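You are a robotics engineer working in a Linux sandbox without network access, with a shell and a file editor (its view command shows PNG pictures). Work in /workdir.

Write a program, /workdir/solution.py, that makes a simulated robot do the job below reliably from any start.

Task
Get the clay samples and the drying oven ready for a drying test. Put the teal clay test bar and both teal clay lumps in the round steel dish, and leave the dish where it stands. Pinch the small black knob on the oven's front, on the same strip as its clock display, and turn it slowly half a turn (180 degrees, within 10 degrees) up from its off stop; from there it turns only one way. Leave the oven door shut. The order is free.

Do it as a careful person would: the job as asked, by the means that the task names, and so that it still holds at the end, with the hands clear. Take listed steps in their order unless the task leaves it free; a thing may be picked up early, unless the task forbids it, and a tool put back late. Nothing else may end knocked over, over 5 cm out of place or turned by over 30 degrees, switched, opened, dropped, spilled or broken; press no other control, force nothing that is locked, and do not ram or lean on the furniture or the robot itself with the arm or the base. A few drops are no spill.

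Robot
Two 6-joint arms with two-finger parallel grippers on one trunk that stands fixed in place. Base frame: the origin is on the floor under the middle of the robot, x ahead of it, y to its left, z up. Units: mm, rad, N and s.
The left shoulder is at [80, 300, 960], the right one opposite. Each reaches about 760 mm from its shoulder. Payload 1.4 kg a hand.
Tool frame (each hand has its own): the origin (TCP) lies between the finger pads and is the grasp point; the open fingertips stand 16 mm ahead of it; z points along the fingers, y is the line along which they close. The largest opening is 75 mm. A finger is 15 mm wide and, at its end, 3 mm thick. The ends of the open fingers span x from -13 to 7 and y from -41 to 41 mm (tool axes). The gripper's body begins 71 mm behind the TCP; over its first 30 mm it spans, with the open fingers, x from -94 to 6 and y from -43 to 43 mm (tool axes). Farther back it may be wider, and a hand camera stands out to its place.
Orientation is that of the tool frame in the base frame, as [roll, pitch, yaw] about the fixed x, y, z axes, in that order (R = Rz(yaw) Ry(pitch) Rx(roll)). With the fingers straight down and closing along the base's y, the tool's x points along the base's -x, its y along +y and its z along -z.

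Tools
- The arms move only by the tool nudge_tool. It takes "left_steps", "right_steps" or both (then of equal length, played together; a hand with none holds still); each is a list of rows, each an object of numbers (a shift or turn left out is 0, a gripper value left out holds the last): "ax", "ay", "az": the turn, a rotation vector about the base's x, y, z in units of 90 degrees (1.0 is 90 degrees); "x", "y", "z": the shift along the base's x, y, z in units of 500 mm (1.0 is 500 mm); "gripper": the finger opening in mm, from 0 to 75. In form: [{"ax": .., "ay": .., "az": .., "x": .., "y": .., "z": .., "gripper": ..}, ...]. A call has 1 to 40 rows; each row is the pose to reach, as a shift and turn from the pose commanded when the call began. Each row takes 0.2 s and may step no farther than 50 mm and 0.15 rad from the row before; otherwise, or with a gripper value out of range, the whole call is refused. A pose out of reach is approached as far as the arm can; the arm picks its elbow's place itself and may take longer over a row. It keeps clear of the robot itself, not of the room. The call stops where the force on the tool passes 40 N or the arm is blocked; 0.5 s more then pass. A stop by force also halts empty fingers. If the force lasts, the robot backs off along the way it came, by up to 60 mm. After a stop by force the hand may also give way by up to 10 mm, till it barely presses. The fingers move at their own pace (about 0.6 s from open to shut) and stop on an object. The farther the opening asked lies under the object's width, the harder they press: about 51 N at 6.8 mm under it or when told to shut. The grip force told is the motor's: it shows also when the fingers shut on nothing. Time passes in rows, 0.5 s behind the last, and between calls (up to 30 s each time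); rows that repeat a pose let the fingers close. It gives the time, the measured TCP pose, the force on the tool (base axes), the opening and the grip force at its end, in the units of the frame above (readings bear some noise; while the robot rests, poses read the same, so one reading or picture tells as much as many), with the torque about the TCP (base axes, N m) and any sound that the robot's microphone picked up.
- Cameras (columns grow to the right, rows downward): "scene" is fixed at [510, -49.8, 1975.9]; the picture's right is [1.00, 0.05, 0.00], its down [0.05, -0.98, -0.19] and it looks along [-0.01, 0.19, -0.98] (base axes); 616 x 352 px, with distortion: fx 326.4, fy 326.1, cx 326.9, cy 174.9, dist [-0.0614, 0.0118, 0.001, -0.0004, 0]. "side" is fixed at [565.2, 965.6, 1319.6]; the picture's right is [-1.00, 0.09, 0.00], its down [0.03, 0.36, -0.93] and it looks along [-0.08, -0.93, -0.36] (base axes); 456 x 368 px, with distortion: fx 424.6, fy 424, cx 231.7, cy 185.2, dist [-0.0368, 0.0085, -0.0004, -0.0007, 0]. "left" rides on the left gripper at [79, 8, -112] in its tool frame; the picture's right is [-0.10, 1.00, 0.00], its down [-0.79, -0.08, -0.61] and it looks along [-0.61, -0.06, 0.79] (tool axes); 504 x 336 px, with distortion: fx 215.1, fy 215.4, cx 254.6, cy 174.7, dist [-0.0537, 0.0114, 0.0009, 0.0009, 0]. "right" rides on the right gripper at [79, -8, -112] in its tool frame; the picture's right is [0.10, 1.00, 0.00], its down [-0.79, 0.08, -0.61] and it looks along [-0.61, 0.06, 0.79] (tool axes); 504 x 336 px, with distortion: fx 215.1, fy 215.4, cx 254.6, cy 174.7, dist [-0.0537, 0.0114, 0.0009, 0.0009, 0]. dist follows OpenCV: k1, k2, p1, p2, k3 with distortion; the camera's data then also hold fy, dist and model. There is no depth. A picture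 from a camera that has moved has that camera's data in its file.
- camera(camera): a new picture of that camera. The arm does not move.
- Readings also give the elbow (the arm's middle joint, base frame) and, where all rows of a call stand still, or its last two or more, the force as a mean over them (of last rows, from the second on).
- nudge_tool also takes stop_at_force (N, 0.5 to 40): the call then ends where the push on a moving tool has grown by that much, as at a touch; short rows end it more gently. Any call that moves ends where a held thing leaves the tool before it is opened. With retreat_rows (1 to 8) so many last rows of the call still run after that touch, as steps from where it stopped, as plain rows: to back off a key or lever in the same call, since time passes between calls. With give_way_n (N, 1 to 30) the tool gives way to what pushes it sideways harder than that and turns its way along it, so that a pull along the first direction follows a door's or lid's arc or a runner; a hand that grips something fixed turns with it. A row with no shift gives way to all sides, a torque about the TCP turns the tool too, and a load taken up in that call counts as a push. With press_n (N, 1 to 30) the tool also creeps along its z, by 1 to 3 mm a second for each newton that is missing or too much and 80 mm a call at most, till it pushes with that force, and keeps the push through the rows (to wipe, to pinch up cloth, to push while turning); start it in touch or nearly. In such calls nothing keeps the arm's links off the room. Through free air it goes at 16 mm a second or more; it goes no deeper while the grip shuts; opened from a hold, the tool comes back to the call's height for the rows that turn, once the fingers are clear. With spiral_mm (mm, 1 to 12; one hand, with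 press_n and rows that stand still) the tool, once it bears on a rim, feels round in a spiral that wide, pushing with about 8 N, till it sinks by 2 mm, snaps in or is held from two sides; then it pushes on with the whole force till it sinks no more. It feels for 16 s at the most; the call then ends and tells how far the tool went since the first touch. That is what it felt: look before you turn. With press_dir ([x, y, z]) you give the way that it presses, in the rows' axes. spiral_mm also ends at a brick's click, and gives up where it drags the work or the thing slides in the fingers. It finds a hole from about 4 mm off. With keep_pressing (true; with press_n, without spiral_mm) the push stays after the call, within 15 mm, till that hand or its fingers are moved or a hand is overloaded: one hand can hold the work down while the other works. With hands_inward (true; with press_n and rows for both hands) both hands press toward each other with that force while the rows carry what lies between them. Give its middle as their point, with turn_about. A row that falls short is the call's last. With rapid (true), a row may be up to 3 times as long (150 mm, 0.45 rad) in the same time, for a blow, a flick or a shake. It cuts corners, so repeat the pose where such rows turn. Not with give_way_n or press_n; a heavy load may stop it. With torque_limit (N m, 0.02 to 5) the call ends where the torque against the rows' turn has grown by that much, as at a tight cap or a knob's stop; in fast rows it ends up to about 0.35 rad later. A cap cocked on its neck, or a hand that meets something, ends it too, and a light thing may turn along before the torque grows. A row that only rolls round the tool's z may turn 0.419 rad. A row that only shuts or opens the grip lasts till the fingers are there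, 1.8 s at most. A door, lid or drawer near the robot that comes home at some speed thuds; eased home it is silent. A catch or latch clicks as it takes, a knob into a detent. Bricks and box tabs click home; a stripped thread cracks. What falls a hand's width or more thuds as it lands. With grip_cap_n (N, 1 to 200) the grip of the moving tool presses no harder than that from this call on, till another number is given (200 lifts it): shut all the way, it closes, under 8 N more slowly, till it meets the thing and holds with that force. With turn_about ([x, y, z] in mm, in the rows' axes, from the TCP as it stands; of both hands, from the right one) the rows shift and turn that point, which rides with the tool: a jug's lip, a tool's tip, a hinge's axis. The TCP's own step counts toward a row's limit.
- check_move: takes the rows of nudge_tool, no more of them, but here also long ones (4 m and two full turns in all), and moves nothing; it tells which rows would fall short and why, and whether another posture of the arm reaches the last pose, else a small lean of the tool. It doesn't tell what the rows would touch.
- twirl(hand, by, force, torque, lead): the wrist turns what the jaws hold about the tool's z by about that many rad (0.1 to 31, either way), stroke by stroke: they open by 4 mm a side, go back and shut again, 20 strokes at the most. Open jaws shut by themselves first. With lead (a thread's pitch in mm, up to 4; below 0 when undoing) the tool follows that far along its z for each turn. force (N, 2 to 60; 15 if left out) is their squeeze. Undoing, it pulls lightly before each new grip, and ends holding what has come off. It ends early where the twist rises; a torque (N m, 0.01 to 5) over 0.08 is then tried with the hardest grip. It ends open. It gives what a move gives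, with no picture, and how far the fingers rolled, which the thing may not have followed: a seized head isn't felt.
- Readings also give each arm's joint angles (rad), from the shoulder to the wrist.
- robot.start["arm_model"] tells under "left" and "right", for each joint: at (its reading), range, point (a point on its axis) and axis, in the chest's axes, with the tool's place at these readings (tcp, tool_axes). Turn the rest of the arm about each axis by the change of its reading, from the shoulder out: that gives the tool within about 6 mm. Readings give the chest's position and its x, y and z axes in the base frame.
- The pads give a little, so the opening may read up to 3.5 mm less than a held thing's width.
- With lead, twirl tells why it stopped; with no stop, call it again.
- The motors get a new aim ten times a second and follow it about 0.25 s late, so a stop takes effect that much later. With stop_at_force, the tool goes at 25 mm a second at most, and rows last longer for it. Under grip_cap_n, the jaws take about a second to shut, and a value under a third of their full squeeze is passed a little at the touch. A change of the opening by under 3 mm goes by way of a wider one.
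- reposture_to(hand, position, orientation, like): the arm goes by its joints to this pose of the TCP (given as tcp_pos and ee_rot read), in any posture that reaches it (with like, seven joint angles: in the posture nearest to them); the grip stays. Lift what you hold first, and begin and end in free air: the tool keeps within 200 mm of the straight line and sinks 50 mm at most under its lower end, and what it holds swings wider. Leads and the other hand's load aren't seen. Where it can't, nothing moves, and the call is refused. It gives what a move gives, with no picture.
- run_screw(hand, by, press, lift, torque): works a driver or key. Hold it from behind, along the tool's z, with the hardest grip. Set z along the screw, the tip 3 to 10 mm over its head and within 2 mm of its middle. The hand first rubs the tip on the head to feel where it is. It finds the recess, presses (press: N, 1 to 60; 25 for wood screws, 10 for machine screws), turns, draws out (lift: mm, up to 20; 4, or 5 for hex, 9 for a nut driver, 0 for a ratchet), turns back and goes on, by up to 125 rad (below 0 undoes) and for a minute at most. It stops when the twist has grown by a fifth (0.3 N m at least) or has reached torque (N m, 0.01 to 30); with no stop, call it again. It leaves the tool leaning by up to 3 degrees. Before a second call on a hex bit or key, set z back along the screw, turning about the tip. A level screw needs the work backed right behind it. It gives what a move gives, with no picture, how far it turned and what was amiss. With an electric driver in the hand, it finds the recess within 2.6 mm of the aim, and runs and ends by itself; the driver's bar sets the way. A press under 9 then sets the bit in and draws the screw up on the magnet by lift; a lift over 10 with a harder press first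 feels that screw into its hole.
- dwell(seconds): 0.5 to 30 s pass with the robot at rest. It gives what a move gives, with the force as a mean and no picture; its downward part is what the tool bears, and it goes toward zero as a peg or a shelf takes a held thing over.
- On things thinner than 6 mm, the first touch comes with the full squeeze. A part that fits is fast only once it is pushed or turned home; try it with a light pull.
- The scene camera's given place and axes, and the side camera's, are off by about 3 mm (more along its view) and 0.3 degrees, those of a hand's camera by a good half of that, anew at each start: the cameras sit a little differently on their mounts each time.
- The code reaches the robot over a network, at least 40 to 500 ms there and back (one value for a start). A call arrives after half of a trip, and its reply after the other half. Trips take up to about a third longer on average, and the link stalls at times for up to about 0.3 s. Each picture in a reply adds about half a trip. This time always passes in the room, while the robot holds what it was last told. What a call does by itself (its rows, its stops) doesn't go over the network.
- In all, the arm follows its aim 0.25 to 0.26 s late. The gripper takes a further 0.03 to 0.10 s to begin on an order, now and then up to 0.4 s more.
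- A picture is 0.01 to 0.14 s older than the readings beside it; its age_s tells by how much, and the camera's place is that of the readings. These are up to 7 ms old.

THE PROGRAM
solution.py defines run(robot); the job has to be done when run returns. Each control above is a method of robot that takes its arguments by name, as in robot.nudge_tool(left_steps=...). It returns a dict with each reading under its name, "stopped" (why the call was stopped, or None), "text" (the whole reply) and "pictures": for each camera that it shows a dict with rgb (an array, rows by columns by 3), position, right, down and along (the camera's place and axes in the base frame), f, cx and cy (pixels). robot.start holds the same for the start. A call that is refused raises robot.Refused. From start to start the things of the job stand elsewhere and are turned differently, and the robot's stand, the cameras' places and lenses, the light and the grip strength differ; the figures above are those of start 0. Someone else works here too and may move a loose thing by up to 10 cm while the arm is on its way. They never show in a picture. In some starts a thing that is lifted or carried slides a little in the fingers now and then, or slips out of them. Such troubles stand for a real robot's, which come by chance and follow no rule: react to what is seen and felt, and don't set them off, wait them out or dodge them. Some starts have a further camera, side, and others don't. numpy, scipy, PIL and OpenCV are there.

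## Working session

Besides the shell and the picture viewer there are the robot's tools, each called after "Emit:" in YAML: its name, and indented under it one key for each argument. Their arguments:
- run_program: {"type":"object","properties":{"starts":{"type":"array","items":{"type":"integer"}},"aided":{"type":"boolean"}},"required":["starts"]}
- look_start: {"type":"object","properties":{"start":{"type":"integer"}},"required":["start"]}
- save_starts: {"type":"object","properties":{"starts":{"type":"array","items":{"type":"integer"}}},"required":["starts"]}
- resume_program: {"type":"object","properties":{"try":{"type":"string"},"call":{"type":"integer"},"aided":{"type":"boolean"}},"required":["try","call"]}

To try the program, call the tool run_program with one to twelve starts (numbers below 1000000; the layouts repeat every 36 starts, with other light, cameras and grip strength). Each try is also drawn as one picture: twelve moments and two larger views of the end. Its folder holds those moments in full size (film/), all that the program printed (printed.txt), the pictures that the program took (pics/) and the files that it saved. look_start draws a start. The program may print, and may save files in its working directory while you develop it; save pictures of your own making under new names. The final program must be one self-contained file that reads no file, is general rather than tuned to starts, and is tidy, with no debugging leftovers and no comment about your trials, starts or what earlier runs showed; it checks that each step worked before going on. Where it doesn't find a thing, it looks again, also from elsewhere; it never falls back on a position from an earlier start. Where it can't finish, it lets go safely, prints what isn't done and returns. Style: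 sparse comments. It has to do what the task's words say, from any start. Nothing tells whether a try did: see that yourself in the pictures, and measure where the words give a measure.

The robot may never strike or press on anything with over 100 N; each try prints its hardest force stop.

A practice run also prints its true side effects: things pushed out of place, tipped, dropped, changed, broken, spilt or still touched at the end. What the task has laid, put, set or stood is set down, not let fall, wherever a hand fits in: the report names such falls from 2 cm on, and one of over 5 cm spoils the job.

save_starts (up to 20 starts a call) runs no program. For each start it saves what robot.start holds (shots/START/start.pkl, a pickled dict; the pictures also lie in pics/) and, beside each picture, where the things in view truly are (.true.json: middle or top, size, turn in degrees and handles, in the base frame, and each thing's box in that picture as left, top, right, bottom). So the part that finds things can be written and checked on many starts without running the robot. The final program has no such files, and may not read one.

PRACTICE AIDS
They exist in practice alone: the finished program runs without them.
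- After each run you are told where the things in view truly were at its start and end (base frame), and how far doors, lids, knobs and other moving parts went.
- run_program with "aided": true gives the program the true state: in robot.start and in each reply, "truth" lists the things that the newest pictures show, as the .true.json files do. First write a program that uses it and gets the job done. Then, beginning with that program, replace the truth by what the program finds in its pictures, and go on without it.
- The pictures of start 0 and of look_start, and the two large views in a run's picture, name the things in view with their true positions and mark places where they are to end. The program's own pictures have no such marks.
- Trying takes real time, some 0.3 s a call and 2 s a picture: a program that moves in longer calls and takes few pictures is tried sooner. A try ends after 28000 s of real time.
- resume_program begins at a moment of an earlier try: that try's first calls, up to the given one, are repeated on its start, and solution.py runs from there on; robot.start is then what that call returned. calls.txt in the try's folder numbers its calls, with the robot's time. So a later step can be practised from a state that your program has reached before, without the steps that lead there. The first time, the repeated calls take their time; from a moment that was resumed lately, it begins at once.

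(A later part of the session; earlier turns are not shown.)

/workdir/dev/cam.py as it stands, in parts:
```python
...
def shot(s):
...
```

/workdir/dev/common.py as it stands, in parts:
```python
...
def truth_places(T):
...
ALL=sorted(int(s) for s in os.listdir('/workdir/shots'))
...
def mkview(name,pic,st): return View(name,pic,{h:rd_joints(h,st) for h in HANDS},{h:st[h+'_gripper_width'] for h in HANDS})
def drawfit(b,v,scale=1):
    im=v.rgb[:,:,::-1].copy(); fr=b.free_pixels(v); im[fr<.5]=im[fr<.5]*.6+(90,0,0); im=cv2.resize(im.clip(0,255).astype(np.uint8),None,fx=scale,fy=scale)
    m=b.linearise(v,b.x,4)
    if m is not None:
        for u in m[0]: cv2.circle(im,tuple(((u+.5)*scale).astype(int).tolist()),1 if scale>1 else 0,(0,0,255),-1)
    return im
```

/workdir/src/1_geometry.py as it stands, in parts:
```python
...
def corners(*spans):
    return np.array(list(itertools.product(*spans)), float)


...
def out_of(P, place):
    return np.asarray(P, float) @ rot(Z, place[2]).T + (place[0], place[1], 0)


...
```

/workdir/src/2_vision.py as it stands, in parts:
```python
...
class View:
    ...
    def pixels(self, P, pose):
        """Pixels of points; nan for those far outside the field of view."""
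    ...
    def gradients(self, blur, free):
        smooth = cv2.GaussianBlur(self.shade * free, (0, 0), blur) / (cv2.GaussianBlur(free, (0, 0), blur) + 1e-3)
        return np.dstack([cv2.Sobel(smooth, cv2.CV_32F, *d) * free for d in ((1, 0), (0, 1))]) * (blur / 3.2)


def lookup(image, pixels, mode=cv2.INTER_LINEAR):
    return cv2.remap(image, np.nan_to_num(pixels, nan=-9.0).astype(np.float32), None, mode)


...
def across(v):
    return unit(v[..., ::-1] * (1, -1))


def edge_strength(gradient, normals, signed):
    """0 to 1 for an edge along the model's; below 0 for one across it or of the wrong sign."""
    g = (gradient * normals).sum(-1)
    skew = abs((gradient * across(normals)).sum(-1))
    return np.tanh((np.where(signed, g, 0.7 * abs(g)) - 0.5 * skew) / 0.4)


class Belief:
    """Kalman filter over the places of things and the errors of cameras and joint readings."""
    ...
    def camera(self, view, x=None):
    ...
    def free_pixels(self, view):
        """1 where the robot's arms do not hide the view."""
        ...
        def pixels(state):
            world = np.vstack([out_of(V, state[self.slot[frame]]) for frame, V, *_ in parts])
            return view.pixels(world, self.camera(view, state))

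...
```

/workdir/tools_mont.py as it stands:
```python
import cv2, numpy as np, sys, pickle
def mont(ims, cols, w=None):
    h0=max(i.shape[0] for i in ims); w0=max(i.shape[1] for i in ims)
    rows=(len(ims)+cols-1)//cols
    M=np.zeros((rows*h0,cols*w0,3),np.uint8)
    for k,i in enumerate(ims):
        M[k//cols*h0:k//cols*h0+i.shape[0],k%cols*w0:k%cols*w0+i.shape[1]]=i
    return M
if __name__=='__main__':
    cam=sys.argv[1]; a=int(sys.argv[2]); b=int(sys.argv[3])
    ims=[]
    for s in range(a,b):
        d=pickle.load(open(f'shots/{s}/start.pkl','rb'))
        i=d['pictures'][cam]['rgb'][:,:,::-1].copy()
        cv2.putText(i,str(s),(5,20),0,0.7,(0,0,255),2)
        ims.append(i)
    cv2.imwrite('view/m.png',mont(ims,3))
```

```bash
cd /workdir && cat src/2_vision.py && cat dev/common.py && cat dev/t_oven.py
```

```text
def knob_body():
    disc = ring(KNOB_R, 0, 20)[:, :2]
    return np.vstack([np.c_[np.full(20, x), disc + (0, KNOB_Z)] for x in (0, -KNOB_BODY)])


def knob_fin(angle):
    return corners((-KNOB_BODY, -KNOB_FIN), (-4.5, 4.5), (-16, 16)) @ rot(X, angle).T + (0, 0, KNOB_Z)


LUMP_SHAPE = np.vstack([ring(r, BENCH_Z + h, 12) for r, h in ((10, 1), (20, 8), (19, 15), (9, 23))])
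SHAPES = {"bar": corners((-50, 50), (-15, 15), (BENCH_Z, BENCH_Z + 25)),
          "dish": np.r_[ring(DISH_FLOOR_R + 1, BENCH_Z, 40), ring(DISH_R, BENCH_Z + DISH_H, 40)],
          LUMPS[0]: LUMP_SHAPE, LUMPS[1]: LUMP_SHAPE}
DISPLAY = corners([0.3], (250.7, 359.4), (944.8, 998.3))
WINDOW = corners([0], (16, 302), (1136, 1364))
# Straight edges: their ends, and the way to the darker side where there is one.
BENCH_EDGES = [((BENCH_FRONT, -150, BENCH_Z), (BENCH_FRONT, 900, BENCH_Z), None),
               ((-215, BENCH_END, BENCH_Z), (-20, BENCH_END, BENCH_Z), None)]
STRIP_EDGES = [((-2.6, -75, 919.1), (-2.6, 395, 919.1), -Z), ((-8.3, -75, 1028.5), (-8.3, 395, 1028.5), Z)]


class View:
    """A picture, with the readings that go with it."""

    def __init__(self, name, picture, joints, widths):
        self.name, self.joints, self.widths = name, joints, widths
        self.rgb = np.asarray(picture["rgb"], np.float32)
        self.shade = np.log(self.rgb @ np.float32([0.7, 0.3, 0]) + 8)
        self.position = np.array(picture["position"], float)
        self.axes = Rotation.from_matrix(np.array([picture[k] for k in ("right", "down", "along")]).T).as_matrix()
        self.focal = np.array([picture["f"], picture.get("fy", picture["f"])], float)
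        self.centre = np.array([picture["cx"], picture["cy"]], float)
        self.dist = np.array(picture.get("dist", np.zeros(5)), float)

    def pixels(self, P, pose):
        """Pixels of points; nan for those far outside the field of view."""
        C = (P - pose[0]) @ pose[1]
        depth = np.where(C[..., 2] > 0.5 * np.linalg.norm(C, axis=-1), C[..., 2], np.nan)
        x, y = C[..., 0] / depth, C[..., 1] / depth
        k1, k2, p1, p2, k3 = self.dist
        r2 = x * x + y * y
        g = 1 + r2 * (k1 + r2 * (k2 + r2 * k3))
        return np.stack([x * g + 2 * p1 * x * y + p2 * (r2 + 2 * x * x),
                         y * g + 2 * p2 * x * y + p1 * (r2 + 2 * y * y)], -1) * self.focal + self.centre

    def gradients(self, blur, free):
        smooth = cv2.GaussianBlur(self.shade * free, (0, 0), blur) / (cv2.GaussianBlur(free, (0, 0), blur) + 1e-3)
        return np.dstack([cv2.Sobel(smooth, cv2.CV_32F, *d) * free for d in ((1, 0), (0, 1))]) * (blur / 3.2)


def lookup(image, pixels, mode=cv2.INTER_LINEAR):
    return cv2.remap(image, np.nan_to_num(pixels, nan=-9.0).astype(np.float32), None, mode)


def unit(v):
    return v / (np.linalg.norm(v, axis=-1, keepdims=True) + 1e-9)


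def across(v):
    return unit(v[..., ::-1] * (1, -1))


def edge_strength(gradient, normals, signed):
    """0 to 1 for an edge along the model's; below 0 for one across it or of the wrong sign."""
    g = (gradient * normals).sum(-1)
    skew = abs((gradient * across(normals)).sum(-1))
    return np.tanh((np.where(signed, g, 0.7 * abs(g)) - 0.5 * skew) / 0.4)


class Belief:
    """Kalman filter over the places of things and the errors of cameras and joint readings."""

    PLAY = rad([0.2, 0.17, 0.2, 0.22, 0.22, 0.3])

    def __init__(self):
        spread = {"scene": [3, 3, 4] + [rad(0.25)] * 3}
        for hand in HANDS:
            spread[hand] = rad([0.5, 1.8, 2.4, 2.8, 1.8, 3.2])
            spread[hand + " play"] = self.PLAY
            spread[hand + " mount"] = [1.5] * 3 + [rad(0.17)] * 3
        for name in ("oven", "dish") + CLAY:
            spread[name] = [1, 1, 0]
        ends = np.cumsum([len(s) for s in spread.values()])
        self.slot = {k: slice(e - len(s), e) for (k, s), e in zip(spread.items(), ends)}
        self.x = np.zeros(ends[-1])
        self.P = np.diag(np.concatenate(list(spread.values())) ** 2)
        self.steps = np.where(np.diag(self.P) >= 1, 0.05, 2e-4)
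        self.known = set()
        self.knob_angle = 0.0
        self.rng = np.random.default_rng(0)
        for hand in HANDS:
            self.tie_to_fingertips(hand)

    def tie_to_fingertips(self, hand):
        """The joint errors largely cancel at the fingertips, which lie only millimetres off."""
        q, s = inverse(hand, ARM_BASE[hand] + (420, 0, -50), tool(0, 0.3)), self.slot[hand]
        J = (forward(hand, q + 1e-4 * np.eye(6))[0] - forward(hand, q)[0]).T / 1e-4
        self.P[s, s] = np.linalg.inv(np.linalg.inv(self.P[s, s]) + J.T @ J / 6.0**2)

    def __getitem__(self, name):
        return self.x[self.slot[name]].copy()

    def reset(self, name, value, spread):
        s = self.slot[name]
        self.x[s], self.P[s], self.P[:, s] = value, 0, 0
        self.P[s, s] = np.diag(np.square(spread))

    def put(self, name, place, spread=5.0):
        self.reset(name, place, [spread, spread, {"bar": 0.07, "oven": 0.015}.get(name, 0)])
        self.known.add(name)

    def moved(self, hand, by):
        """The play in a joint is drawn anew as the joint travels."""
        s, keep = self.slot[hand + " play"], np.exp(-abs(by) / 0.25) * 0.97
        self.x[s] *= keep
        self.P[s] *= keep[:, None]
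        self.P[:, s] *= keep
        self.P[s, s] += np.diag(self.PLAY**2 * (1 - keep**2))

    def offset(self, hand, x=None):
        x = self.x if x is None else x
        return x[self.slot[hand]] + x[self.slot[hand + " play"]]

    def camera(self, view, x=None):
        x = self.x if x is None else x
        if view.name not in HANDS:
            d = x[self.slot["scene"]]
            return view.position + d[:3], Rotation.from_rotvec(d[3:]).as_matrix() @ view.axes
        q, d = view.joints[view.name], x[self.slot[view.name + " mount"]]
        (p0, p), (R0, R) = forward(view.name, np.array([q, q + self.offset(view.name, x)]))
        return (p + R @ ((view.position - p0) @ R0 + d[:3]),
                R @ Rotation.from_rotvec(d[3:]).as_matrix() @ R0.T @ view.axes)

    def free_pixels(self, view):
        """1 where the robot's arms do not hide the view."""
        pose, hidden = self.camera(view), np.zeros(view.shade.shape, np.uint8)
        n = 2 * len(FINGER)
        for hand in HANDS:
            P, radii, _ = arm_spheres(hand, view.joints[hand] + self.offset(hand), view.widths[hand])
            rack = P[2 * n:2 * n + 12]
            for part in (P[:n], P[n:2 * n], rack, np.r_[rack, P[n + 11:n + 13], P[11:13]]):
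                fill_hull(hidden, view.pixels(part, pose))
            own = hand == view.name
            for u, r, d in zip(view.pixels(P, pose), radii, np.linalg.norm(P - pose[0], axis=1)):
                if r > (20 if own else 0) and np.isfinite(u).all():
                    size = (r + (0 if own else 10)) / d * view.focal[0]
                    cv2.circle(hidden, tuple(u.astype(int).tolist()), int(size), 1, -1)
        size = 13 if view.name in HANDS else 7
        free = 1 - cv2.dilate(hidden, np.ones((size, size), np.uint8)).astype(np.float32)
        free[:3] = free[-3:] = free[:, :3] = free[:, -3:] = 0
        return free

    def outlines(self, view, x, spacing):
        """Points on the visible edges of the model, with their picture normals (dark to light)."""
        pose, in_hand = self.camera(view, x), view.name in HANDS
        bodies = [("oven", DISPLAY, 0.6), ("oven", knob_body(), 0.6), ("oven", knob_fin(self.knob_angle), 2.0)]
        if not in_hand:
            bodies += [("oven", corners(*HANDLE), None), ("oven", corners(*DOOR), None)]
        doubts = {"bar": 0.8, "dish": None if in_hand else 1.0}
        bodies += [(n, SHAPES[n], doubts.get(n, 4.0)) for n in SHAPES if n in self.known]
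        parts, hulls = [], []
        for frame, V, doubt in bodies:
            world = out_of(V, x[self.slot[frame]])
            u = view.pixels(world, pose)
            seen = np.isfinite(u).all(1)
            if seen.sum() < 3:
                continue
            V, u = V[seen], u[seen]
            i = cv2.convexHull(u.astype(np.float32), returnPoints=False)[:, 0]
            hulls.append((u[i].astype(np.float32), np.linalg.norm(world.mean(0) - pose[0])))
            if doubt is None or not seen.all():
                continue
            side = u[np.roll(i, -1)] - u[i]
            run = np.r_[0, np.cumsum(np.linalg.norm(side, axis=1))]
            count = max(int(run[-1] / spacing), 14)
            at = (np.arange(count) + 0.5) / count * run[-1]
            j = np.searchsorted(run, at, "right") - 1
            f = ((at - run[j]) / (run[j + 1] - run[j]))[:, None]
            normals = across(side[j])
            normals *= np.sign(((u[i][j] - u[i].mean(0)) * normals).sum(1))[:, None]
            parts.append((frame, V[i][j] * (1 - f) + V[np.roll(i, -1)][j] * f, normals, True, doubt, len(hulls) - 1))
        oven = x[self.slot["oven"]]
        for a, b, dark in BENCH_EDGES + (STRIP_EDGES if in_hand else []):
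            V = np.linspace(a, b, int(np.linalg.norm(np.subtract(b, a)) / (2.5 * spacing)))
            u = view.pixels(out_of(V, oven), pose)
            normals = across(view.pixels(out_of(V + unit(V[1] - V[0]), oven), pose) - u)
            if dark is not None:
                normals *= -np.sign(((view.pixels(out_of(V + dark, oven), pose) - u) * normals).sum(1))[:, None]
            parts.append(("oven", V, normals, dark is not None, 0.8, None))
        kept = []
        for frame, V, normals, signed, doubt, own in parts:
            world = out_of(V, x[self.slot[frame]])
            u, depth = view.pixels(world, pose), np.linalg.norm(world - pose[0], axis=1)
            ok = (abs(u - view.centre) < view.centre + 30).all(1) & np.isfinite(normals).all(1)
            for k, (hull, distance) in enumerate(hulls):
                near = ok & (u > hull.min(0) - 2).all(1) & (u < hull.max(0) + 2).all(1) & (depth + 30 > distance)
                for m in np.flatnonzero(near & (k != own)):
                    ok[m] = cv2.pointPolygonTest(hull, tuple(u[m]), True) < -1.5
            if ok.any():
                kept.append((frame, V[ok], normals[ok], np.full(ok.sum(), signed), doubt * view.focal[0] / depth[ok]))
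        return kept

    def linearise(self, view, x, spacing):
        parts = self.outlines(view, x, spacing)
        if not parts:
            return None

        def pixels(state):
            world = np.vstack([out_of(V, state[self.slot[frame]]) for frame, V, *_ in parts])
            return view.pixels(world, self.camera(view, state))

        u = pixels(x)
        J = np.zeros(u.shape + x.shape)
        names = [k for k in self.slot if k.startswith(view.name)] + [part[0] for part in parts]
        for i in {i for k in names for i in range(len(x))[self.slot[k]]}:
            J[..., i] = (pixels(x + self.steps[i] * (np.arange(len(x)) == i)) - u) / self.steps[i]
        group = np.concatenate([np.full(len(part[1]), k) for k, part in enumerate(parts)])
        normals, signed, doubt = (np.concatenate([part[k] for part in parts]) for k in (2, 3, 4))
        return u, np.nan_to_num(J), normals, signed, doubt, group, np.array([part[0] for part in parts])[group]

    def search(self, view, free, root):
        """Coarse to fine random search along the directions in which the picture is least sure."""
        z, basis, blur = np.zeros(len(self.x)), None, 6.0
        while blur > 1.4:
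            model = self.linearise(view, self.x + root @ z, 7)
            if model is None:
                break
            u, J, normals, signed, doubt, _, _ = model
            J = J @ root
            if basis is None:
                _, size, directions = np.linalg.svd(J.reshape(-1, len(z)), full_matrices=False)
                basis, cov = directions[:8].T, np.eye(8)
                blur = np.clip(np.linalg.norm(size) / np.sqrt(len(u)) / 2, 2, 6)
            tries = self.rng.multivariate_normal(np.zeros(8), cov, 2500)
            found = lookup(view.gradients(blur, free), u + np.tensordot(tries, J @ basis, (1, 2)))
            score = edge_strength(found, normals, signed) @ np.minimum(1, 1.5 / np.sqrt(doubt))
            best = tries[np.argsort(0.5 * np.square(tries + z @ basis).sum(1) - score)[:60]]
            z, cov, blur = z + basis @ best.mean(0), 1.5 * np.cov(best.T) + 0.003 * np.eye(8), blur * 0.8
        return z

    def observe(self, view):
        """Fits the model to a picture's edges. Gives the share of each thing's visible outline
        that was found, and learns nothing from a picture in which the fixtures do not fit."""
        free = self.free_pixels(view)
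        values, vectors = np.linalg.eigh(self.P)
        root = vectors * np.sqrt(np.maximum(values, 0))
        z = self.search(view, free, root)
        smooth = cv2.GaussianBlur(view.shade, (0, 0), 0.7)
        along = np.arange(-14, 14.01, 0.25)
        for window in (5.0, 3.5, 2.5):
            model = self.linearise(view, self.x + root @ z, 4)
            if model is None:
                return {}
            u, J, normals, signed, doubt, group, frames = model
            probes = u[:, None] + along[:, None] * normals[:, None]
            profile, reach = lookup(smooth, probes, cv2.INTER_CUBIC), np.minimum(window + 1.5 * doubt, 12)
            clear = ((lookup(free, probes) > 0.99) | (abs(along) > reach[:, None])).all(1)
            rise, at = profile[:, 8:] - profile[:, :-8], along[4:-4]
            rise = np.where(signed[:, None], rise, abs(rise))
            k = np.argmax(rise * np.exp(-0.5 * (at / reach[:, None]) ** 2), 1)
            miss, rise = at[k], rise[np.arange(len(k)), k]
            weight = clear * np.clip(rise / 0.2, 0, 1) ** 2 * (abs(miss) < reach)
            weight *= np.minimum(1, 12 / (np.bincount(group, weight) + 1e-9))[group]
            A, noise = np.einsum("mi,mij->mj", normals, J) @ root, np.hypot(0.7, doubt)
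            dz = np.zeros_like(z)
            for _ in range(5):
                w = weight / (noise**2 + (miss - A @ dz) ** 2 / 1.5)
                information = A.T @ (A * w[:, None]) + np.eye(len(z))
                dz = np.linalg.solve(information, A.T @ (w * miss) - z)
            z = z + dz
        hit = (rise > 0.07) & (abs(miss - A @ dz) < 1.6 * noise)
        share = {n: hit[clear & (frames == n)].mean() for n in set(frames) if (clear & (frames == n)).sum() >= 8}
        if share.get("oven", 0) < 0.5 or z @ z > 60:
            return {}
        self.x = self.x + root @ z
        self.P = root @ np.linalg.solve(information, root.T)
        return share


def fill_hull(mask, pixels):
    pixels = pixels[np.isfinite(pixels).all(1)]
    if len(pixels) > 2:
        cv2.fillConvexPoly(mask, cv2.convexHull(pixels.round().astype(np.int32)), 1)


def find_oven(belief, view):
    """The oven's place: the bench's front edge first, then the fixtures along it."""
    pose, free = belief.camera(view), belief.free_pixels(view)
    gradient = view.gradients(1.3, free)

    def strength(a, b, count, signed):
        points = a[:, None] + np.linspace(0.03, 0.97, count)[:, None] * (b - a)[:, None]
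        u = view.pixels(points, pose)
        normals = np.nan_to_num(across(view.pixels(points + unit(b - a)[:, None], pose) - u))
        return edge_strength(lookup(gradient, u), normals, signed).sum(1)

    yaw, distance = grid(rad(np.arange(-90, 90, 0.75)), np.arange(300, 800, 4.0))
    ahead, left = apply(rot(Z, yaw), X), apply(rot(Z, yaw), Y)
    foot = ahead * distance[:, None] + BENCH_Z * Z
    lines = strength(foot - 700 * left, foot + 700 * left, 70, False)
    edges = [(np.array(a, float), np.array(b, float), n, False) for (a, b, _), n in zip(BENCH_EDGES, (45, 14))]
    face = np.c_[np.full(8, -10), ring(KNOB_R, 0, 8)[:, :2] + (0, KNOB_Z)]
    handle = corners([-61], (-55, -35), HANDLE[2])
    for outline, n in ((DISPLAY[[0, 2, 3, 1]], 4), (WINDOW[[0, 2, 3, 1]], 6), (face, 2), (handle[[0, 2, 3, 1]], 4)):
        edges += [(b, a, n, True) for a, b in zip(outline, np.roll(outline, -1, 0))]
    best = (0, None)
    for _ in range(12):
        k = np.argmax(lines)
        lines[(abs(yaw - yaw[k]) < 0.04) & (abs(distance - distance[k]) < 14)] = -np.inf
        dx, dy = grid((-5, 0, 5), np.arange(-800, 500, 4.0))
        origins = np.outer(distance[k] - BENCH_FRONT + dx, ahead[k]) + np.outer(dy, left[k])
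        R = rot(Z, yaw[k])
        score = sum(strength(origins + R @ a, origins + R @ b, n, signed) for a, b, n, signed in edges)
        if score.max() > best[0]:
            best = (score.max(), np.r_[origins[np.argmax(score), :2], yaw[k]])
    return best
import sys,glob,os,pickle,json
sys.path.insert(0,'/workdir/dev'); sys.path.insert(0,'/workdir')
import numpy as np
np.set_printoptions(precision=2,suppress=True,linewidth=170)
from cam import shot
from tools_mont import mont
SRC='\n\n'.join(open(f).read() for f in sorted(glob.glob('/workdir/src/*.py')))
exec(compile(SRC,'SRC','exec'))
def truth_places(T):
    out={};k=0
    for t in T:
        c=t['centre']
        if 'dial' in t['name']: out['oven']=np.array([t['pivot'][0],t['pivot'][1],np.arctan2(t['axis'][1],t['axis'][0])])
        elif 'test bar' in t['name']: out['bar']=np.array([c[0],c[1],np.radians(t['yaw'])])
        elif 'dish' in t['name']: out['dish']=np.array([c[0],c[1],0.])
        elif 'lump' in t['name']: out[LUMPS[k]]=np.array([c[0],c[1],0.]); k+=1
    return out
ALL=sorted(int(s) for s in os.listdir('/workdir/shots'))
def rd_joints(h,rd):
    j=rd[h+"_joint angles"]; s=1 if h=="right" else -1
    return np.array([s*j[0],j[1],j[3],j[4],-s*(j[5]-np.pi/2),s*j[6]])
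def mkview(name,pic,st): return View(name,pic,{h:rd_joints(h,st) for h in HANDS},{h:st[h+'_gripper_width'] for h in HANDS})
def drawfit(b,v,scale=1):
    im=v.rgb[:,:,::-1].copy(); fr=b.free_pixels(v); im[fr<.5]=im[fr<.5]*.6+(90,0,0); im=cv2.resize(im.clip(0,255).astype(np.uint8),None,fx=scale,fy=scale)
    m=b.linearise(v,b.x,4)
    if m is not None:
        for u in m[0]: cv2.circle(im,tuple(((u+.5)*scale).astype(int).tolist()),1 if scale>1 else 0,(0,0,255),-1)
    return im
from common import *
import time
for s in ALL:
    d,T=shot(s); W=truth_places(T); b=Belief(); v=mkview('scene',d['pictures']['scene'],d); t=time.time()
    sc,o=find_oven(b,v); e=o-W['oven']; b.put('oven',o,6); sh=b.observe(v); e2=b['oven']-W['oven']
    print(s,round(sc,1),e*[1,1,57],e2*[1,1,57],{str(k):round(float(x),2) for k,x in sh.items()},round(time.time()-t,1),'BAD' if np.abs(e2*[1,1,500]).max()>15 or not sh else '')
```

```bash
cd /workdir && sed -i 's/edges += \[(b, a, n, True) for a, b in zip/edges += [(a, b, n, True) for a, b in zip/' src/2_vision.py && cd dev && time python3 t_oven.py > t_oven.txt; grep -c BAD t_oven.txt; cat t_oven.txt | cut -c1-120
```

```text
8
0 34.6 [4. 2. 0.] [4.58 2.76 0.17] {'oven': 0.87} 1.3 
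1 30.3 [ 0. 30.  0.] [ 1.17 16.9   0.29] {'oven': 0.95} 1.2 BAD
2 55.7 [ 3.12 -8.61  0.  ] [ 2.81 -7.79  0.31] {'oven': 1.0} 1.3 
3 54.8 [ 4. 10.  0.] [4.71 7.72 0.07] {'oven': 0.93} 1.2 
4 53.7 [0. 6. 0.] [-0.05  5.72  0.01] {'oven': 0.96} 1.3 
5 48.7 [-1.  2.  0.] [1.58 0.96 0.01] {'oven': 0.98} 1.1 
6 48.8 [-6.05  2.7  -0.75] [-2.    2.46  0.39] {'oven': 0.7} 1.4 
7 31.5 [ -4. 112.   0.] [ -4.63 117.15  -0.17] {'oven': 0.76} 1.1 BAD
8 57.9 [0. 6. 0.] [-0.95  6.26  0.07] {'oven': 0.98} 1.1 
9 40.9 [-5. -2.  0.] [-2.42 -1.15  0.16] {'oven': 0.94} 1.2 
10 23.2 [-5.  2.  0.] [-2.64  1.88  0.37] {'oven': 0.88} 1.2 
11 23.6 [  4. -50.   0.] [  3.43 -49.93  -0.09] {'oven': 0.63} 1.3 BAD
12 68.4 [16.  0.  0.] [13.91  1.43 -0.19] {'oven': 1.0} 1.2 
13 55.3 [0. 4. 0.] [-0.84  4.74  0.04] {'oven': 0.97} 1.5 
14 17.6 [-839.   -391.    -89.54] [-839.01 -391.98  -89.55] {'oven': 0.63} 1.6 BAD
15 60.5 [ 4. -2.  0.] [ 2.38 -0.6  -0.18] {'oven': 0.98} 1.2 
16 51.4 [0. 0. 0.] [-0.4   0.91  0.29] {'oven': 0.94} 1.6 
17 44.6 [-5.1  -1.97 -0.75] [-2.82 -3.14 -0.26] {'oven': 0.97} 1.2 
18 44.4 [ 9.23 -1.89  0.75] [ 9.35 -2.12  0.49] {'oven': 1.0} 1.3 
19 53.1 [6. 2. 0.] [6.17 1.77 0.14] {'oven': 0.98} 1.3 
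20 31.4 [-9. -2.  0.] [-6.01 -1.13  0.16] {'oven': 0.92} 1.4 
21 51.2 [4. 2. 0.] [3.48 3.05 0.07] {'oven': 1.0} 1.1 
22 55.3 [ 6. -6.  0.] [ 5.73 -3.33  0.07] {'oven': 0.94} 1.3 
23 20.4 [-1.  2.  0.] [2.02 2.24 0.09] {'oven': 1.0} 1.2 
24 50.3 [-6.    6.04 -0.75] [-3.13  7.32 -0.05] {'oven': 0.93} 1.2 
25 51.4 [-6.47 -3.29 -0.75] [-6.89 -3.07 -0.48] {'oven': 0.98} 1.3 
26 48.6 [ 6. -2.  0.] [ 5.53 -0.01 -0.03] {'oven': 0.95} 1.1 
27 23.7 [-9.  0.  0.] [-5.67 -0.13  0.06] {'oven': 0.99} 1.3 
28 42.5 [-5. -4.  0.] [-2.24 -3.05  0.18] {'oven': 0.98} 1.2 
29 63.3 [ 4. -6.  0.] [ 2.12 -3.32 -0.13] {'oven': 1.0} 1.4 
30 50.8 [2. 0. 0.] [ 1.07 -0.25 -0.18] {'oven': 1.0} 1.4 
31 36.7 [-1. -6.  0.] [ 0.56 -5.91  0.21] {'oven': 0.87} 1.3 
32 29.9 [-9.  4.  0.] [-5.93  4.25  0.1 ] {'oven': 0.99} 1.4 
33 27.2 [ 8. -4.  0.] [ 9.13 -2.76  0.5 ] {'oven': 0.94} 1.2 
34 40.4 [ 0. -2.  0.] [ 0.42 -2.32  0.16] {'oven': 0.98} 1.3 
35 57.1 [4. 0. 0.] [ 4.84 -0.03  0.14] {'oven': 0.98} 1.2 
36 53.1 [0. 2. 0.] [1.13 0.48 0.26] {'oven': 0.98} 1.1 
37 52.9 [0. 2. 0.] [0.06 1.6  0.05] {'oven': 0.98} 1.3 
38 68.6 [3.12 2.7  0.  ] [ 3.74  2.73 -0.21] {'oven': 0.98} 1.2 
39 21.0 [  0. 110.   0.] [  0.35 110.54   0.05] {'oven': 0.86} 1.3 BAD
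40 41.9 [2.5  3.38 0.75] [0.57 3.23 0.05] {'oven': 0.91} 1.3 
41 55.9 [0. 2. 0.] [-1.79  3.03  0.12] {'oven': 0.98} 1.2 
42 23.3 [ 220. -284.    0.] [ 220.24 -284.      0.08] {'oven': 0.94} 1.4 BAD
43 30.3 [-8.  4.  0.] [-7.83  3.34  0.01] {'oven': 0.96} 1.3 
44 41.1 [-1.  6.  0.] [2.8  5.11 0.14] {'oven': 0.98} 1.3 
45 30.7 [-8. -2.  0.] [-7.19 -0.68 -0.07] {'oven': 0.84} 1.2 
46 52.0 [4. 6. 0.] [ 3.46  6.59 -0.04] {'oven': 0.95} 1.3 
47 56.6 [ 0. -2.  0.] [-1.34 -1.75 -0.03] {'oven': 0.98} 1.2 
48 27.8 [0. 0. 0.] [ 0.04  0.11 -0.1 ] {'oven': 0.89} 1.3 
49 55.0 [ 0. -4.  0.] [-2.76 -3.02  0.06] {'oven': 0.96} 1.4 
50 58.3 [0. 0. 0.] [-2.6   2.2  -0.06] {'oven': 0.98} 1.4 
51 59.4 [1. 2. 0.] [-1.18  1.6   0.08] {'oven': 0.98} 1.4 
52 36.6 [-3.56  5.28  0.75] [-4.35  3.84  0.2 ] {'oven': 0.74} 1.5 
53 64.2 [-2.  0.  0.] [-3.76  0.45 -0.08] {'oven': 0.94} 1.5 
54 65.0 [-2.  0.  0.] [-1.93  1.06  0.09] {'oven': 0.99} 1.4 
55 30.4 [ 6. 54.  0.] [ 5.83 53.37  0.08] {'oven': 0.72} 1.5 BAD
56 43.2 [ 3.22 -3.43 -0.75] [ 5.85 -3.09  0.35] {'oven': 0.78} 1.1 
57 55.1 [0. 2. 0.] [ 0.85  0.68 -0.01] {'oven': 0.93} 1.4 
58 61.0 [-2. -2.  0.] [-2.72 -2.08 -0.24] {'oven': 0.98} 1.2 
59 33.4 [ -4. -14.   0.] [-2.47 -9.67  0.03] {'oven': 0.99} 1.4 
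60 41.2 [1. 4. 0.] [ 2.29  4.76 -0.27] {'oven': 0.94} 1.1 
61 52.5 [-4. -6.  0.] [-4.14 -5.03  0.13] {'oven': 0.99} 1.1 
62 34.6 [-3. -6.  0.] [-0.42 -4.46  0.1 ] {'oven': 0.85} 1.3 
63 32.6 [-9.  0.  0.] [-7.05  0.2  -0.03] {'oven': 0.9} 1.1 
64 58.0 [ 4. -4.  0.] [ 3.47 -4.68  0.11] {'oven': 0.98} 1.3 
65 40.4 [ 4. -2.  0.] [ 4.42 -0.25 -0.03] {'oven': 0.99} 1.0 
66 65.3 [-2.  4.  0.] [-0.7   3.98  0.19] {'oven': 0.98} 1.4 
67 49.9 [ 0. -2.  0.] [-1.25 -1.47  0.13] {'oven': 0.9} 1.1 
68 30.8 [-4. -4.  0.] [-3.55 -2.35 -0.02] {'oven': 0.97} 1.3 
69 49.3 [-9.  0.  0.] [-7.39 -0.56 -0.02] {'oven': 0.97} 1.2 
70 55.6 [ 0. -2.  0.] [-0.61 -1.66  0.06] {'oven': 0.97} 1.2 
71 50.4 [0. 0. 0.] [-0.25  1.27  0.04] {'oven': 0.98} 1.3 
74 37.9 [-0.42 -6.49  0.  ] [ 1.49 -4.42  0.08] {'oven': 0.83} 1.3 
86 55.2 [4. 4. 0.] [3.74 4.41 0.18] {'oven': 0.93} 1.5 
88 17.2 [  4. -60.   0.] [  4.14 -64.54   0.25] {'oven': 0.56} 1.1 BAD
102 44.4 [ 2. 12.  0.] [ 3.23 10.17  0.26] {'oven': 1.0} 1.5 
110 52.3 [3.12 2.7  0.  ] [ 1.89  3.94 -0.02] {'oven': 0.92} 1.2 
138 66.2 [ 2. -8.  0.] [ 1.78 -5.85  0.04] {'oven': 1.0} 1.2 
146 47.1 [-3.25 -3.66  0.  ] [ 0.29 -2.52  0.14] {'oven': 0.96} 1.3 
182 58.3 [0.29 5.53 0.  ] [-0.03  5.02  0.42] {'oven': 0.98} 1.2 
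real	1m43.365s
user	1m32.418s
sys	0m14.492s
```

```bash
cd /workdir/dev && cat ../tools_mont.py; cat > t_show.py <<'E'
from common import *
ims=[]
for s in map(int,sys.argv[1:]):
    d,T=shot(s); W=truth_places(T); b=Belief(); v=mkview('scene',d['pictures']['scene'],d)
    b.put('oven',W['oven'],6)
    im=drawfit(b,v,1); 
    raw=v.rgb[:,:,::-1].astype(np.uint8)
    cv2.putText(im,str(s),(5,20),0,.6,(0,255,255),2)
    ims.append(np.hstack([raw,im]))
cv2.imwrite('../view/a.png',np.vstack(ims))
E
python3 t_show.py 1 7 11 14
```

```text
import cv2, numpy as np, sys, pickle
def mont(ims, cols, w=None):
    h0=max(i.shape[0] for i in ims); w0=max(i.shape[1] for i in ims)
    rows=(len(ims)+cols-1)//cols
    M=np.zeros((rows*h0,cols*w0,3),np.uint8)
    for k,i in enumerate(ims):
        M[k//cols*h0:k//cols*h0+i.shape[0],k%cols*w0:k%cols*w0+i.shape[1]]=i
    return M
if __name__=='__main__':
    cam=sys.argv[1]; a=int(sys.argv[2]); b=int(sys.argv[3])
    ims=[]
    for s in range(a,b):
        d=pickle.load(open(f'shots/{s}/start.pkl','rb'))
        i=d['pictures'][cam]['rgb'][:,:,::-1].copy()
        cv2.putText(i,str(s),(5,20),0,0.7,(0,0,255),2)
        ims.append(i)
    cv2.imwrite('view/m.png',mont(ims,3))
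```

View /workdir/view/a.png

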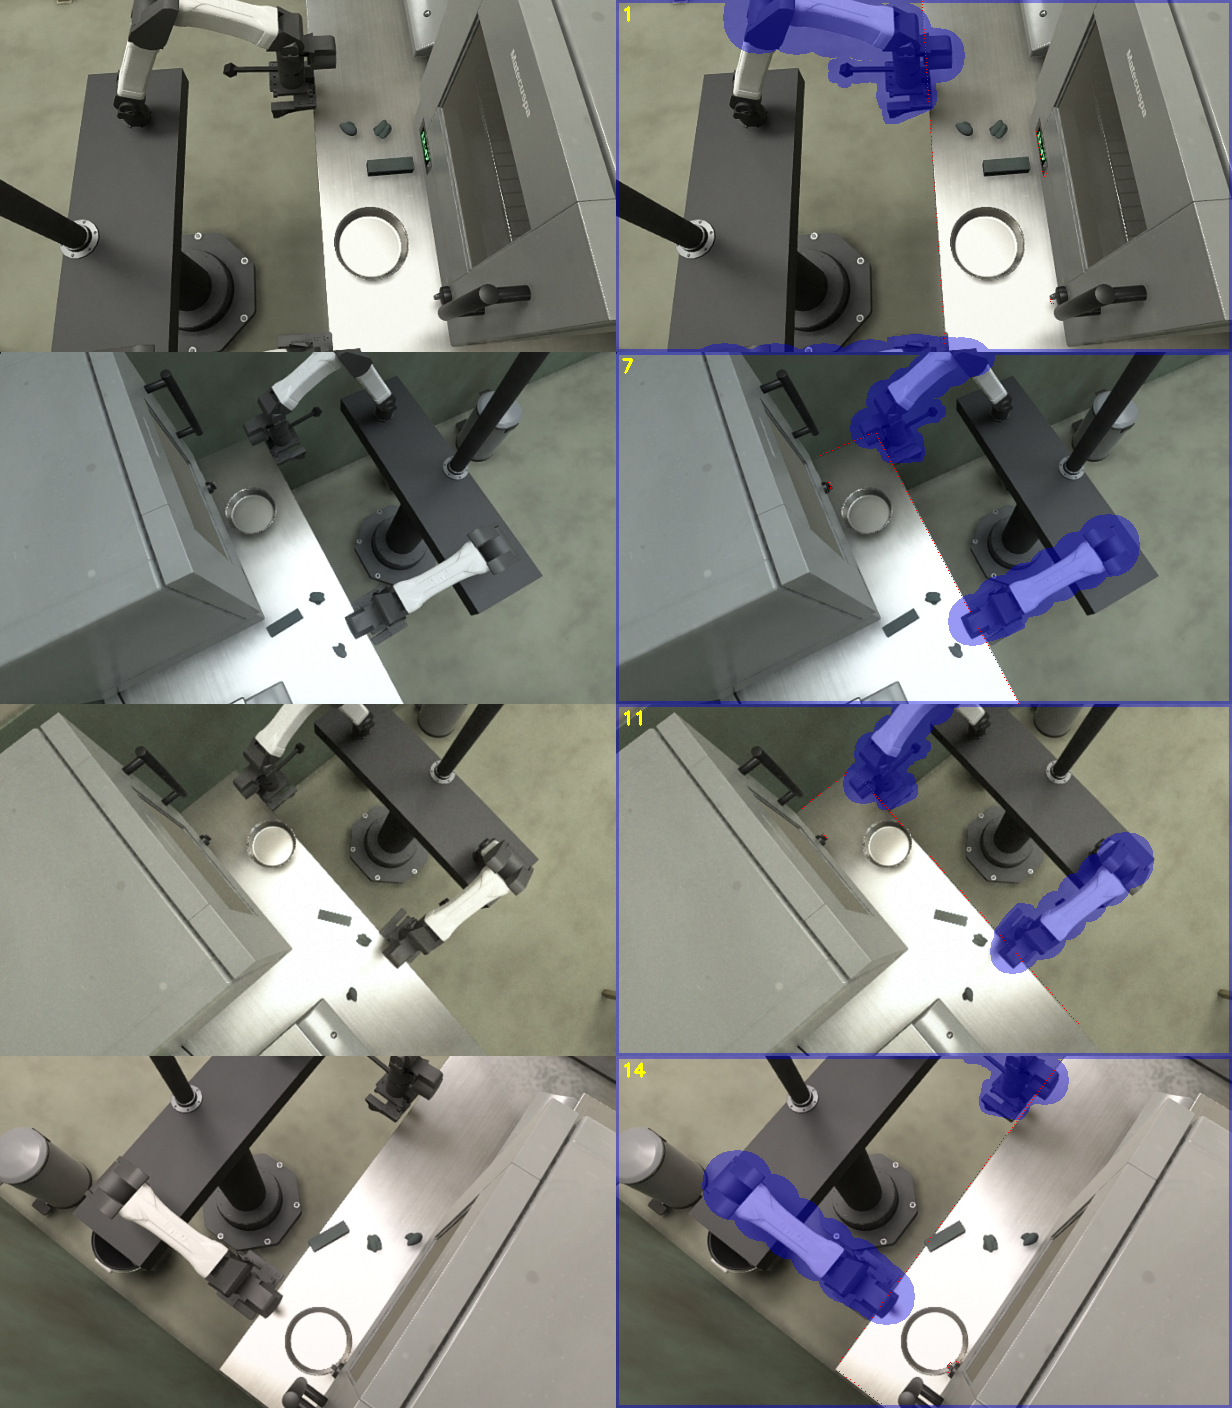

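```bash
cd /workdir/dev && cat > t_edges.py <<'E'
from common import *
from scipy.ndimage import maximum_filter
data=[]
for s in ALL:
    d,T=shot(s); W=truth_places(T); b=Belief(); v=mkview('scene',d['pictures']['scene'],d)
    data.append((v,b.camera(v),v.gradients(1.0,b.free_pixels(v)),W['oven']))
print([ (t['name'],t['centre'],t.get('size')) for t in T if 'oven' in t['name'] or 'door' in t['name']], W['oven'])
def scan(name,ax,span,A,B):
    a,b=np.meshgrid(A,B,indexing='ij'); other=[i for i in range(3) if i!=ax]
    P=np.zeros((a.size,10,3)); P[...,other[0]]=a.reshape(-1,1); P[...,other[1]]=b.reshape(-1,1); P[...,ax]=np.linspace(*span,10)
    S=0;Sg=0
    for v,pose,g,o in data:
        u=v.pixels(out_of(P,o),pose); n=np.nan_to_num(across(v.pixels(out_of(P+np.eye(3)[ax],o),pose)-u))
        G=lookup(g,u); S=S+np.maximum(edge_strength(G,n,False).mean(1),0); Sg=Sg+np.tanh((G*n).sum(-1)/.4).mean(1)
    S=(S/len(data)).reshape(a.shape); Sg=(Sg/len(data)).reshape(a.shape)
    m=(maximum_filter(S,7)==S)
    k=np.argsort(-(S*m).ravel())[:9]
    print(name,[(float(a.ravel()[i]),float(b.ravel()[i]),round(float(S.ravel()[i]),2),round(float(Sg.ravel()[i]),2)) for i in k])
scan('along y (x,z)',1,(-60,380),np.arange(-40,90,3.),np.arange(880,1560,4.))
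scan('along x left (y,z)',0,(60,250),np.arange(370,450,3.),np.arange(880,1560,4.))
scan('along x right (y,z)',0,(60,250),np.arange(-130,-50,3.),np.arange(880,1560,4.))
scan('along z (x,y)',2,(1050,1400),np.arange(-90,70,3.),np.arange(-130,450,3.))
scan('along z handle (x,y)',2,(1170,1340),np.arange(-90,-20,2.),np.arange(-80,0,2.))
E
time python3 t_edges.py
```

```text
[('drying oven heat dial', [667.0, 328.0, 972.0], None)] [675.   336.     0.79]
along y (x,z) [(-1.0, 928.0, 0.29, 0.36), (-4.0, 1144.0, 0.22, 0.27), (32.0, 1472.0, 0.17, -0.11), (53.0, 1184.0, 0.15, 0.13), (-7.0, 1012.0, 0.14, -0.09), (-10.0, 1376.0, 0.14, -0.17), (74.0, 1144.0, 0.14, -0.06), (-22.0, 1056.0, 0.13, -0.03), (11.0, 976.0, 0.12, -0.13)]
along x left (y,z) [(409.0, 1476.0, 0.06, -0.08), (409.0, 884.0, 0.05, 0.08), (412.0, 1428.0, 0.02, -0.03), (430.0, 1012.0, 0.02, 0.04), (424.0, 1412.0, 0.02, -0.02), (415.0, 1108.0, 0.02, 0.03), (415.0, 1124.0, 0.02, 0.03), (415.0, 1388.0, 0.02, -0.02), (439.0, 1352.0, 0.02, -0.01)]
along x right (y,z) [(-130.0, 952.0, 0.07, -0.02), (-127.0, 908.0, 0.07, -0.0), (-115.0, 944.0, 0.06, 0.0), (-112.0, 892.0, 0.06, 0.02), (-103.0, 976.0, 0.06, 0.02), (-130.0, 1044.0, 0.06, 0.04), (-121.0, 1016.0, 0.06, -0.02), (-82.0, 892.0, 0.04, 0.01), (-130.0, 1132.0, 0.03, 0.02)]
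along z (x,y) [(-66.0, -52.0, 0.2, -0.25), (-51.0, -37.0, 0.18, 0.2), (-9.0, -88.0, 0.16, 0.09), (-15.0, 302.0, 0.15, 0.18), (-9.0, 407.0, 0.15, 0.07), (-9.0, 20.0, 0.13, -0.13), (-9.0, -52.0, 0.13, 0.06), (-24.0, -55.0, 0.12, 0.03), (27.0, -100.0, 0.11, 0.09)]
along z handle (x,y) [(-68.0, -50.0, 0.34, -0.43), (-52.0, -36.0, 0.3, 0.34), (-26.0, -56.0, 0.17, 0.05), (-22.0, -32.0, 0.12, 0.23), (-32.0, -34.0, 0.11, 0.16), (-36.0, -20.0, 0.08, 0.14), (-86.0, -76.0, 0.04, 0.02), (-22.0, -62.0, 0.12, 0.1), (-22.0, -60.0, 0.14, 0.1)]
real	0m7.343s
user	0m6.531s
sys	0m0.657s
```

```bash
cd /workdir/dev && cat > t_show2.py <<'E'
from common import *
ims=[]
for s in map(int,sys.argv[1:]):
    d,T=shot(s); W=truth_places(T); b=Belief(); v=mkview('scene',d['pictures']['scene'],d)
    im=cv2.resize(v.rgb[:,:,::-1].astype(np.uint8),None,fx=1.3,fy=1.3,interpolation=cv2.INTER_CUBIC)
    for box,col in ((((-10,32),(-85,407),(1028,1476)),(0,0,255)),(((32,450),(-85,407),(914,1476)),(0,255,0)),(HANDLE,(255,0,0))):
        C=corners(*box)
        for i in range(8):
            for j in range(i):
                if (C[i]!=C[j]).sum()==1:
                    for u in v.pixels(out_of(np.linspace(C[i],C[j],14),W['oven']),b.camera(v)):
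                        if np.isfinite(u).all(): cv2.circle(im,tuple(((u+.5)*1.3).astype(int).tolist()),1,col,-1)
    cv2.putText(im,str(s),(5,20),0,.6,(0,255,255),2)
    ims.append(im)
cv2.imwrite('../view/a.png',mont(ims,2))
E
python3 t_show2.py 7 11 39 42 55 88
```

```text
(no output)
```

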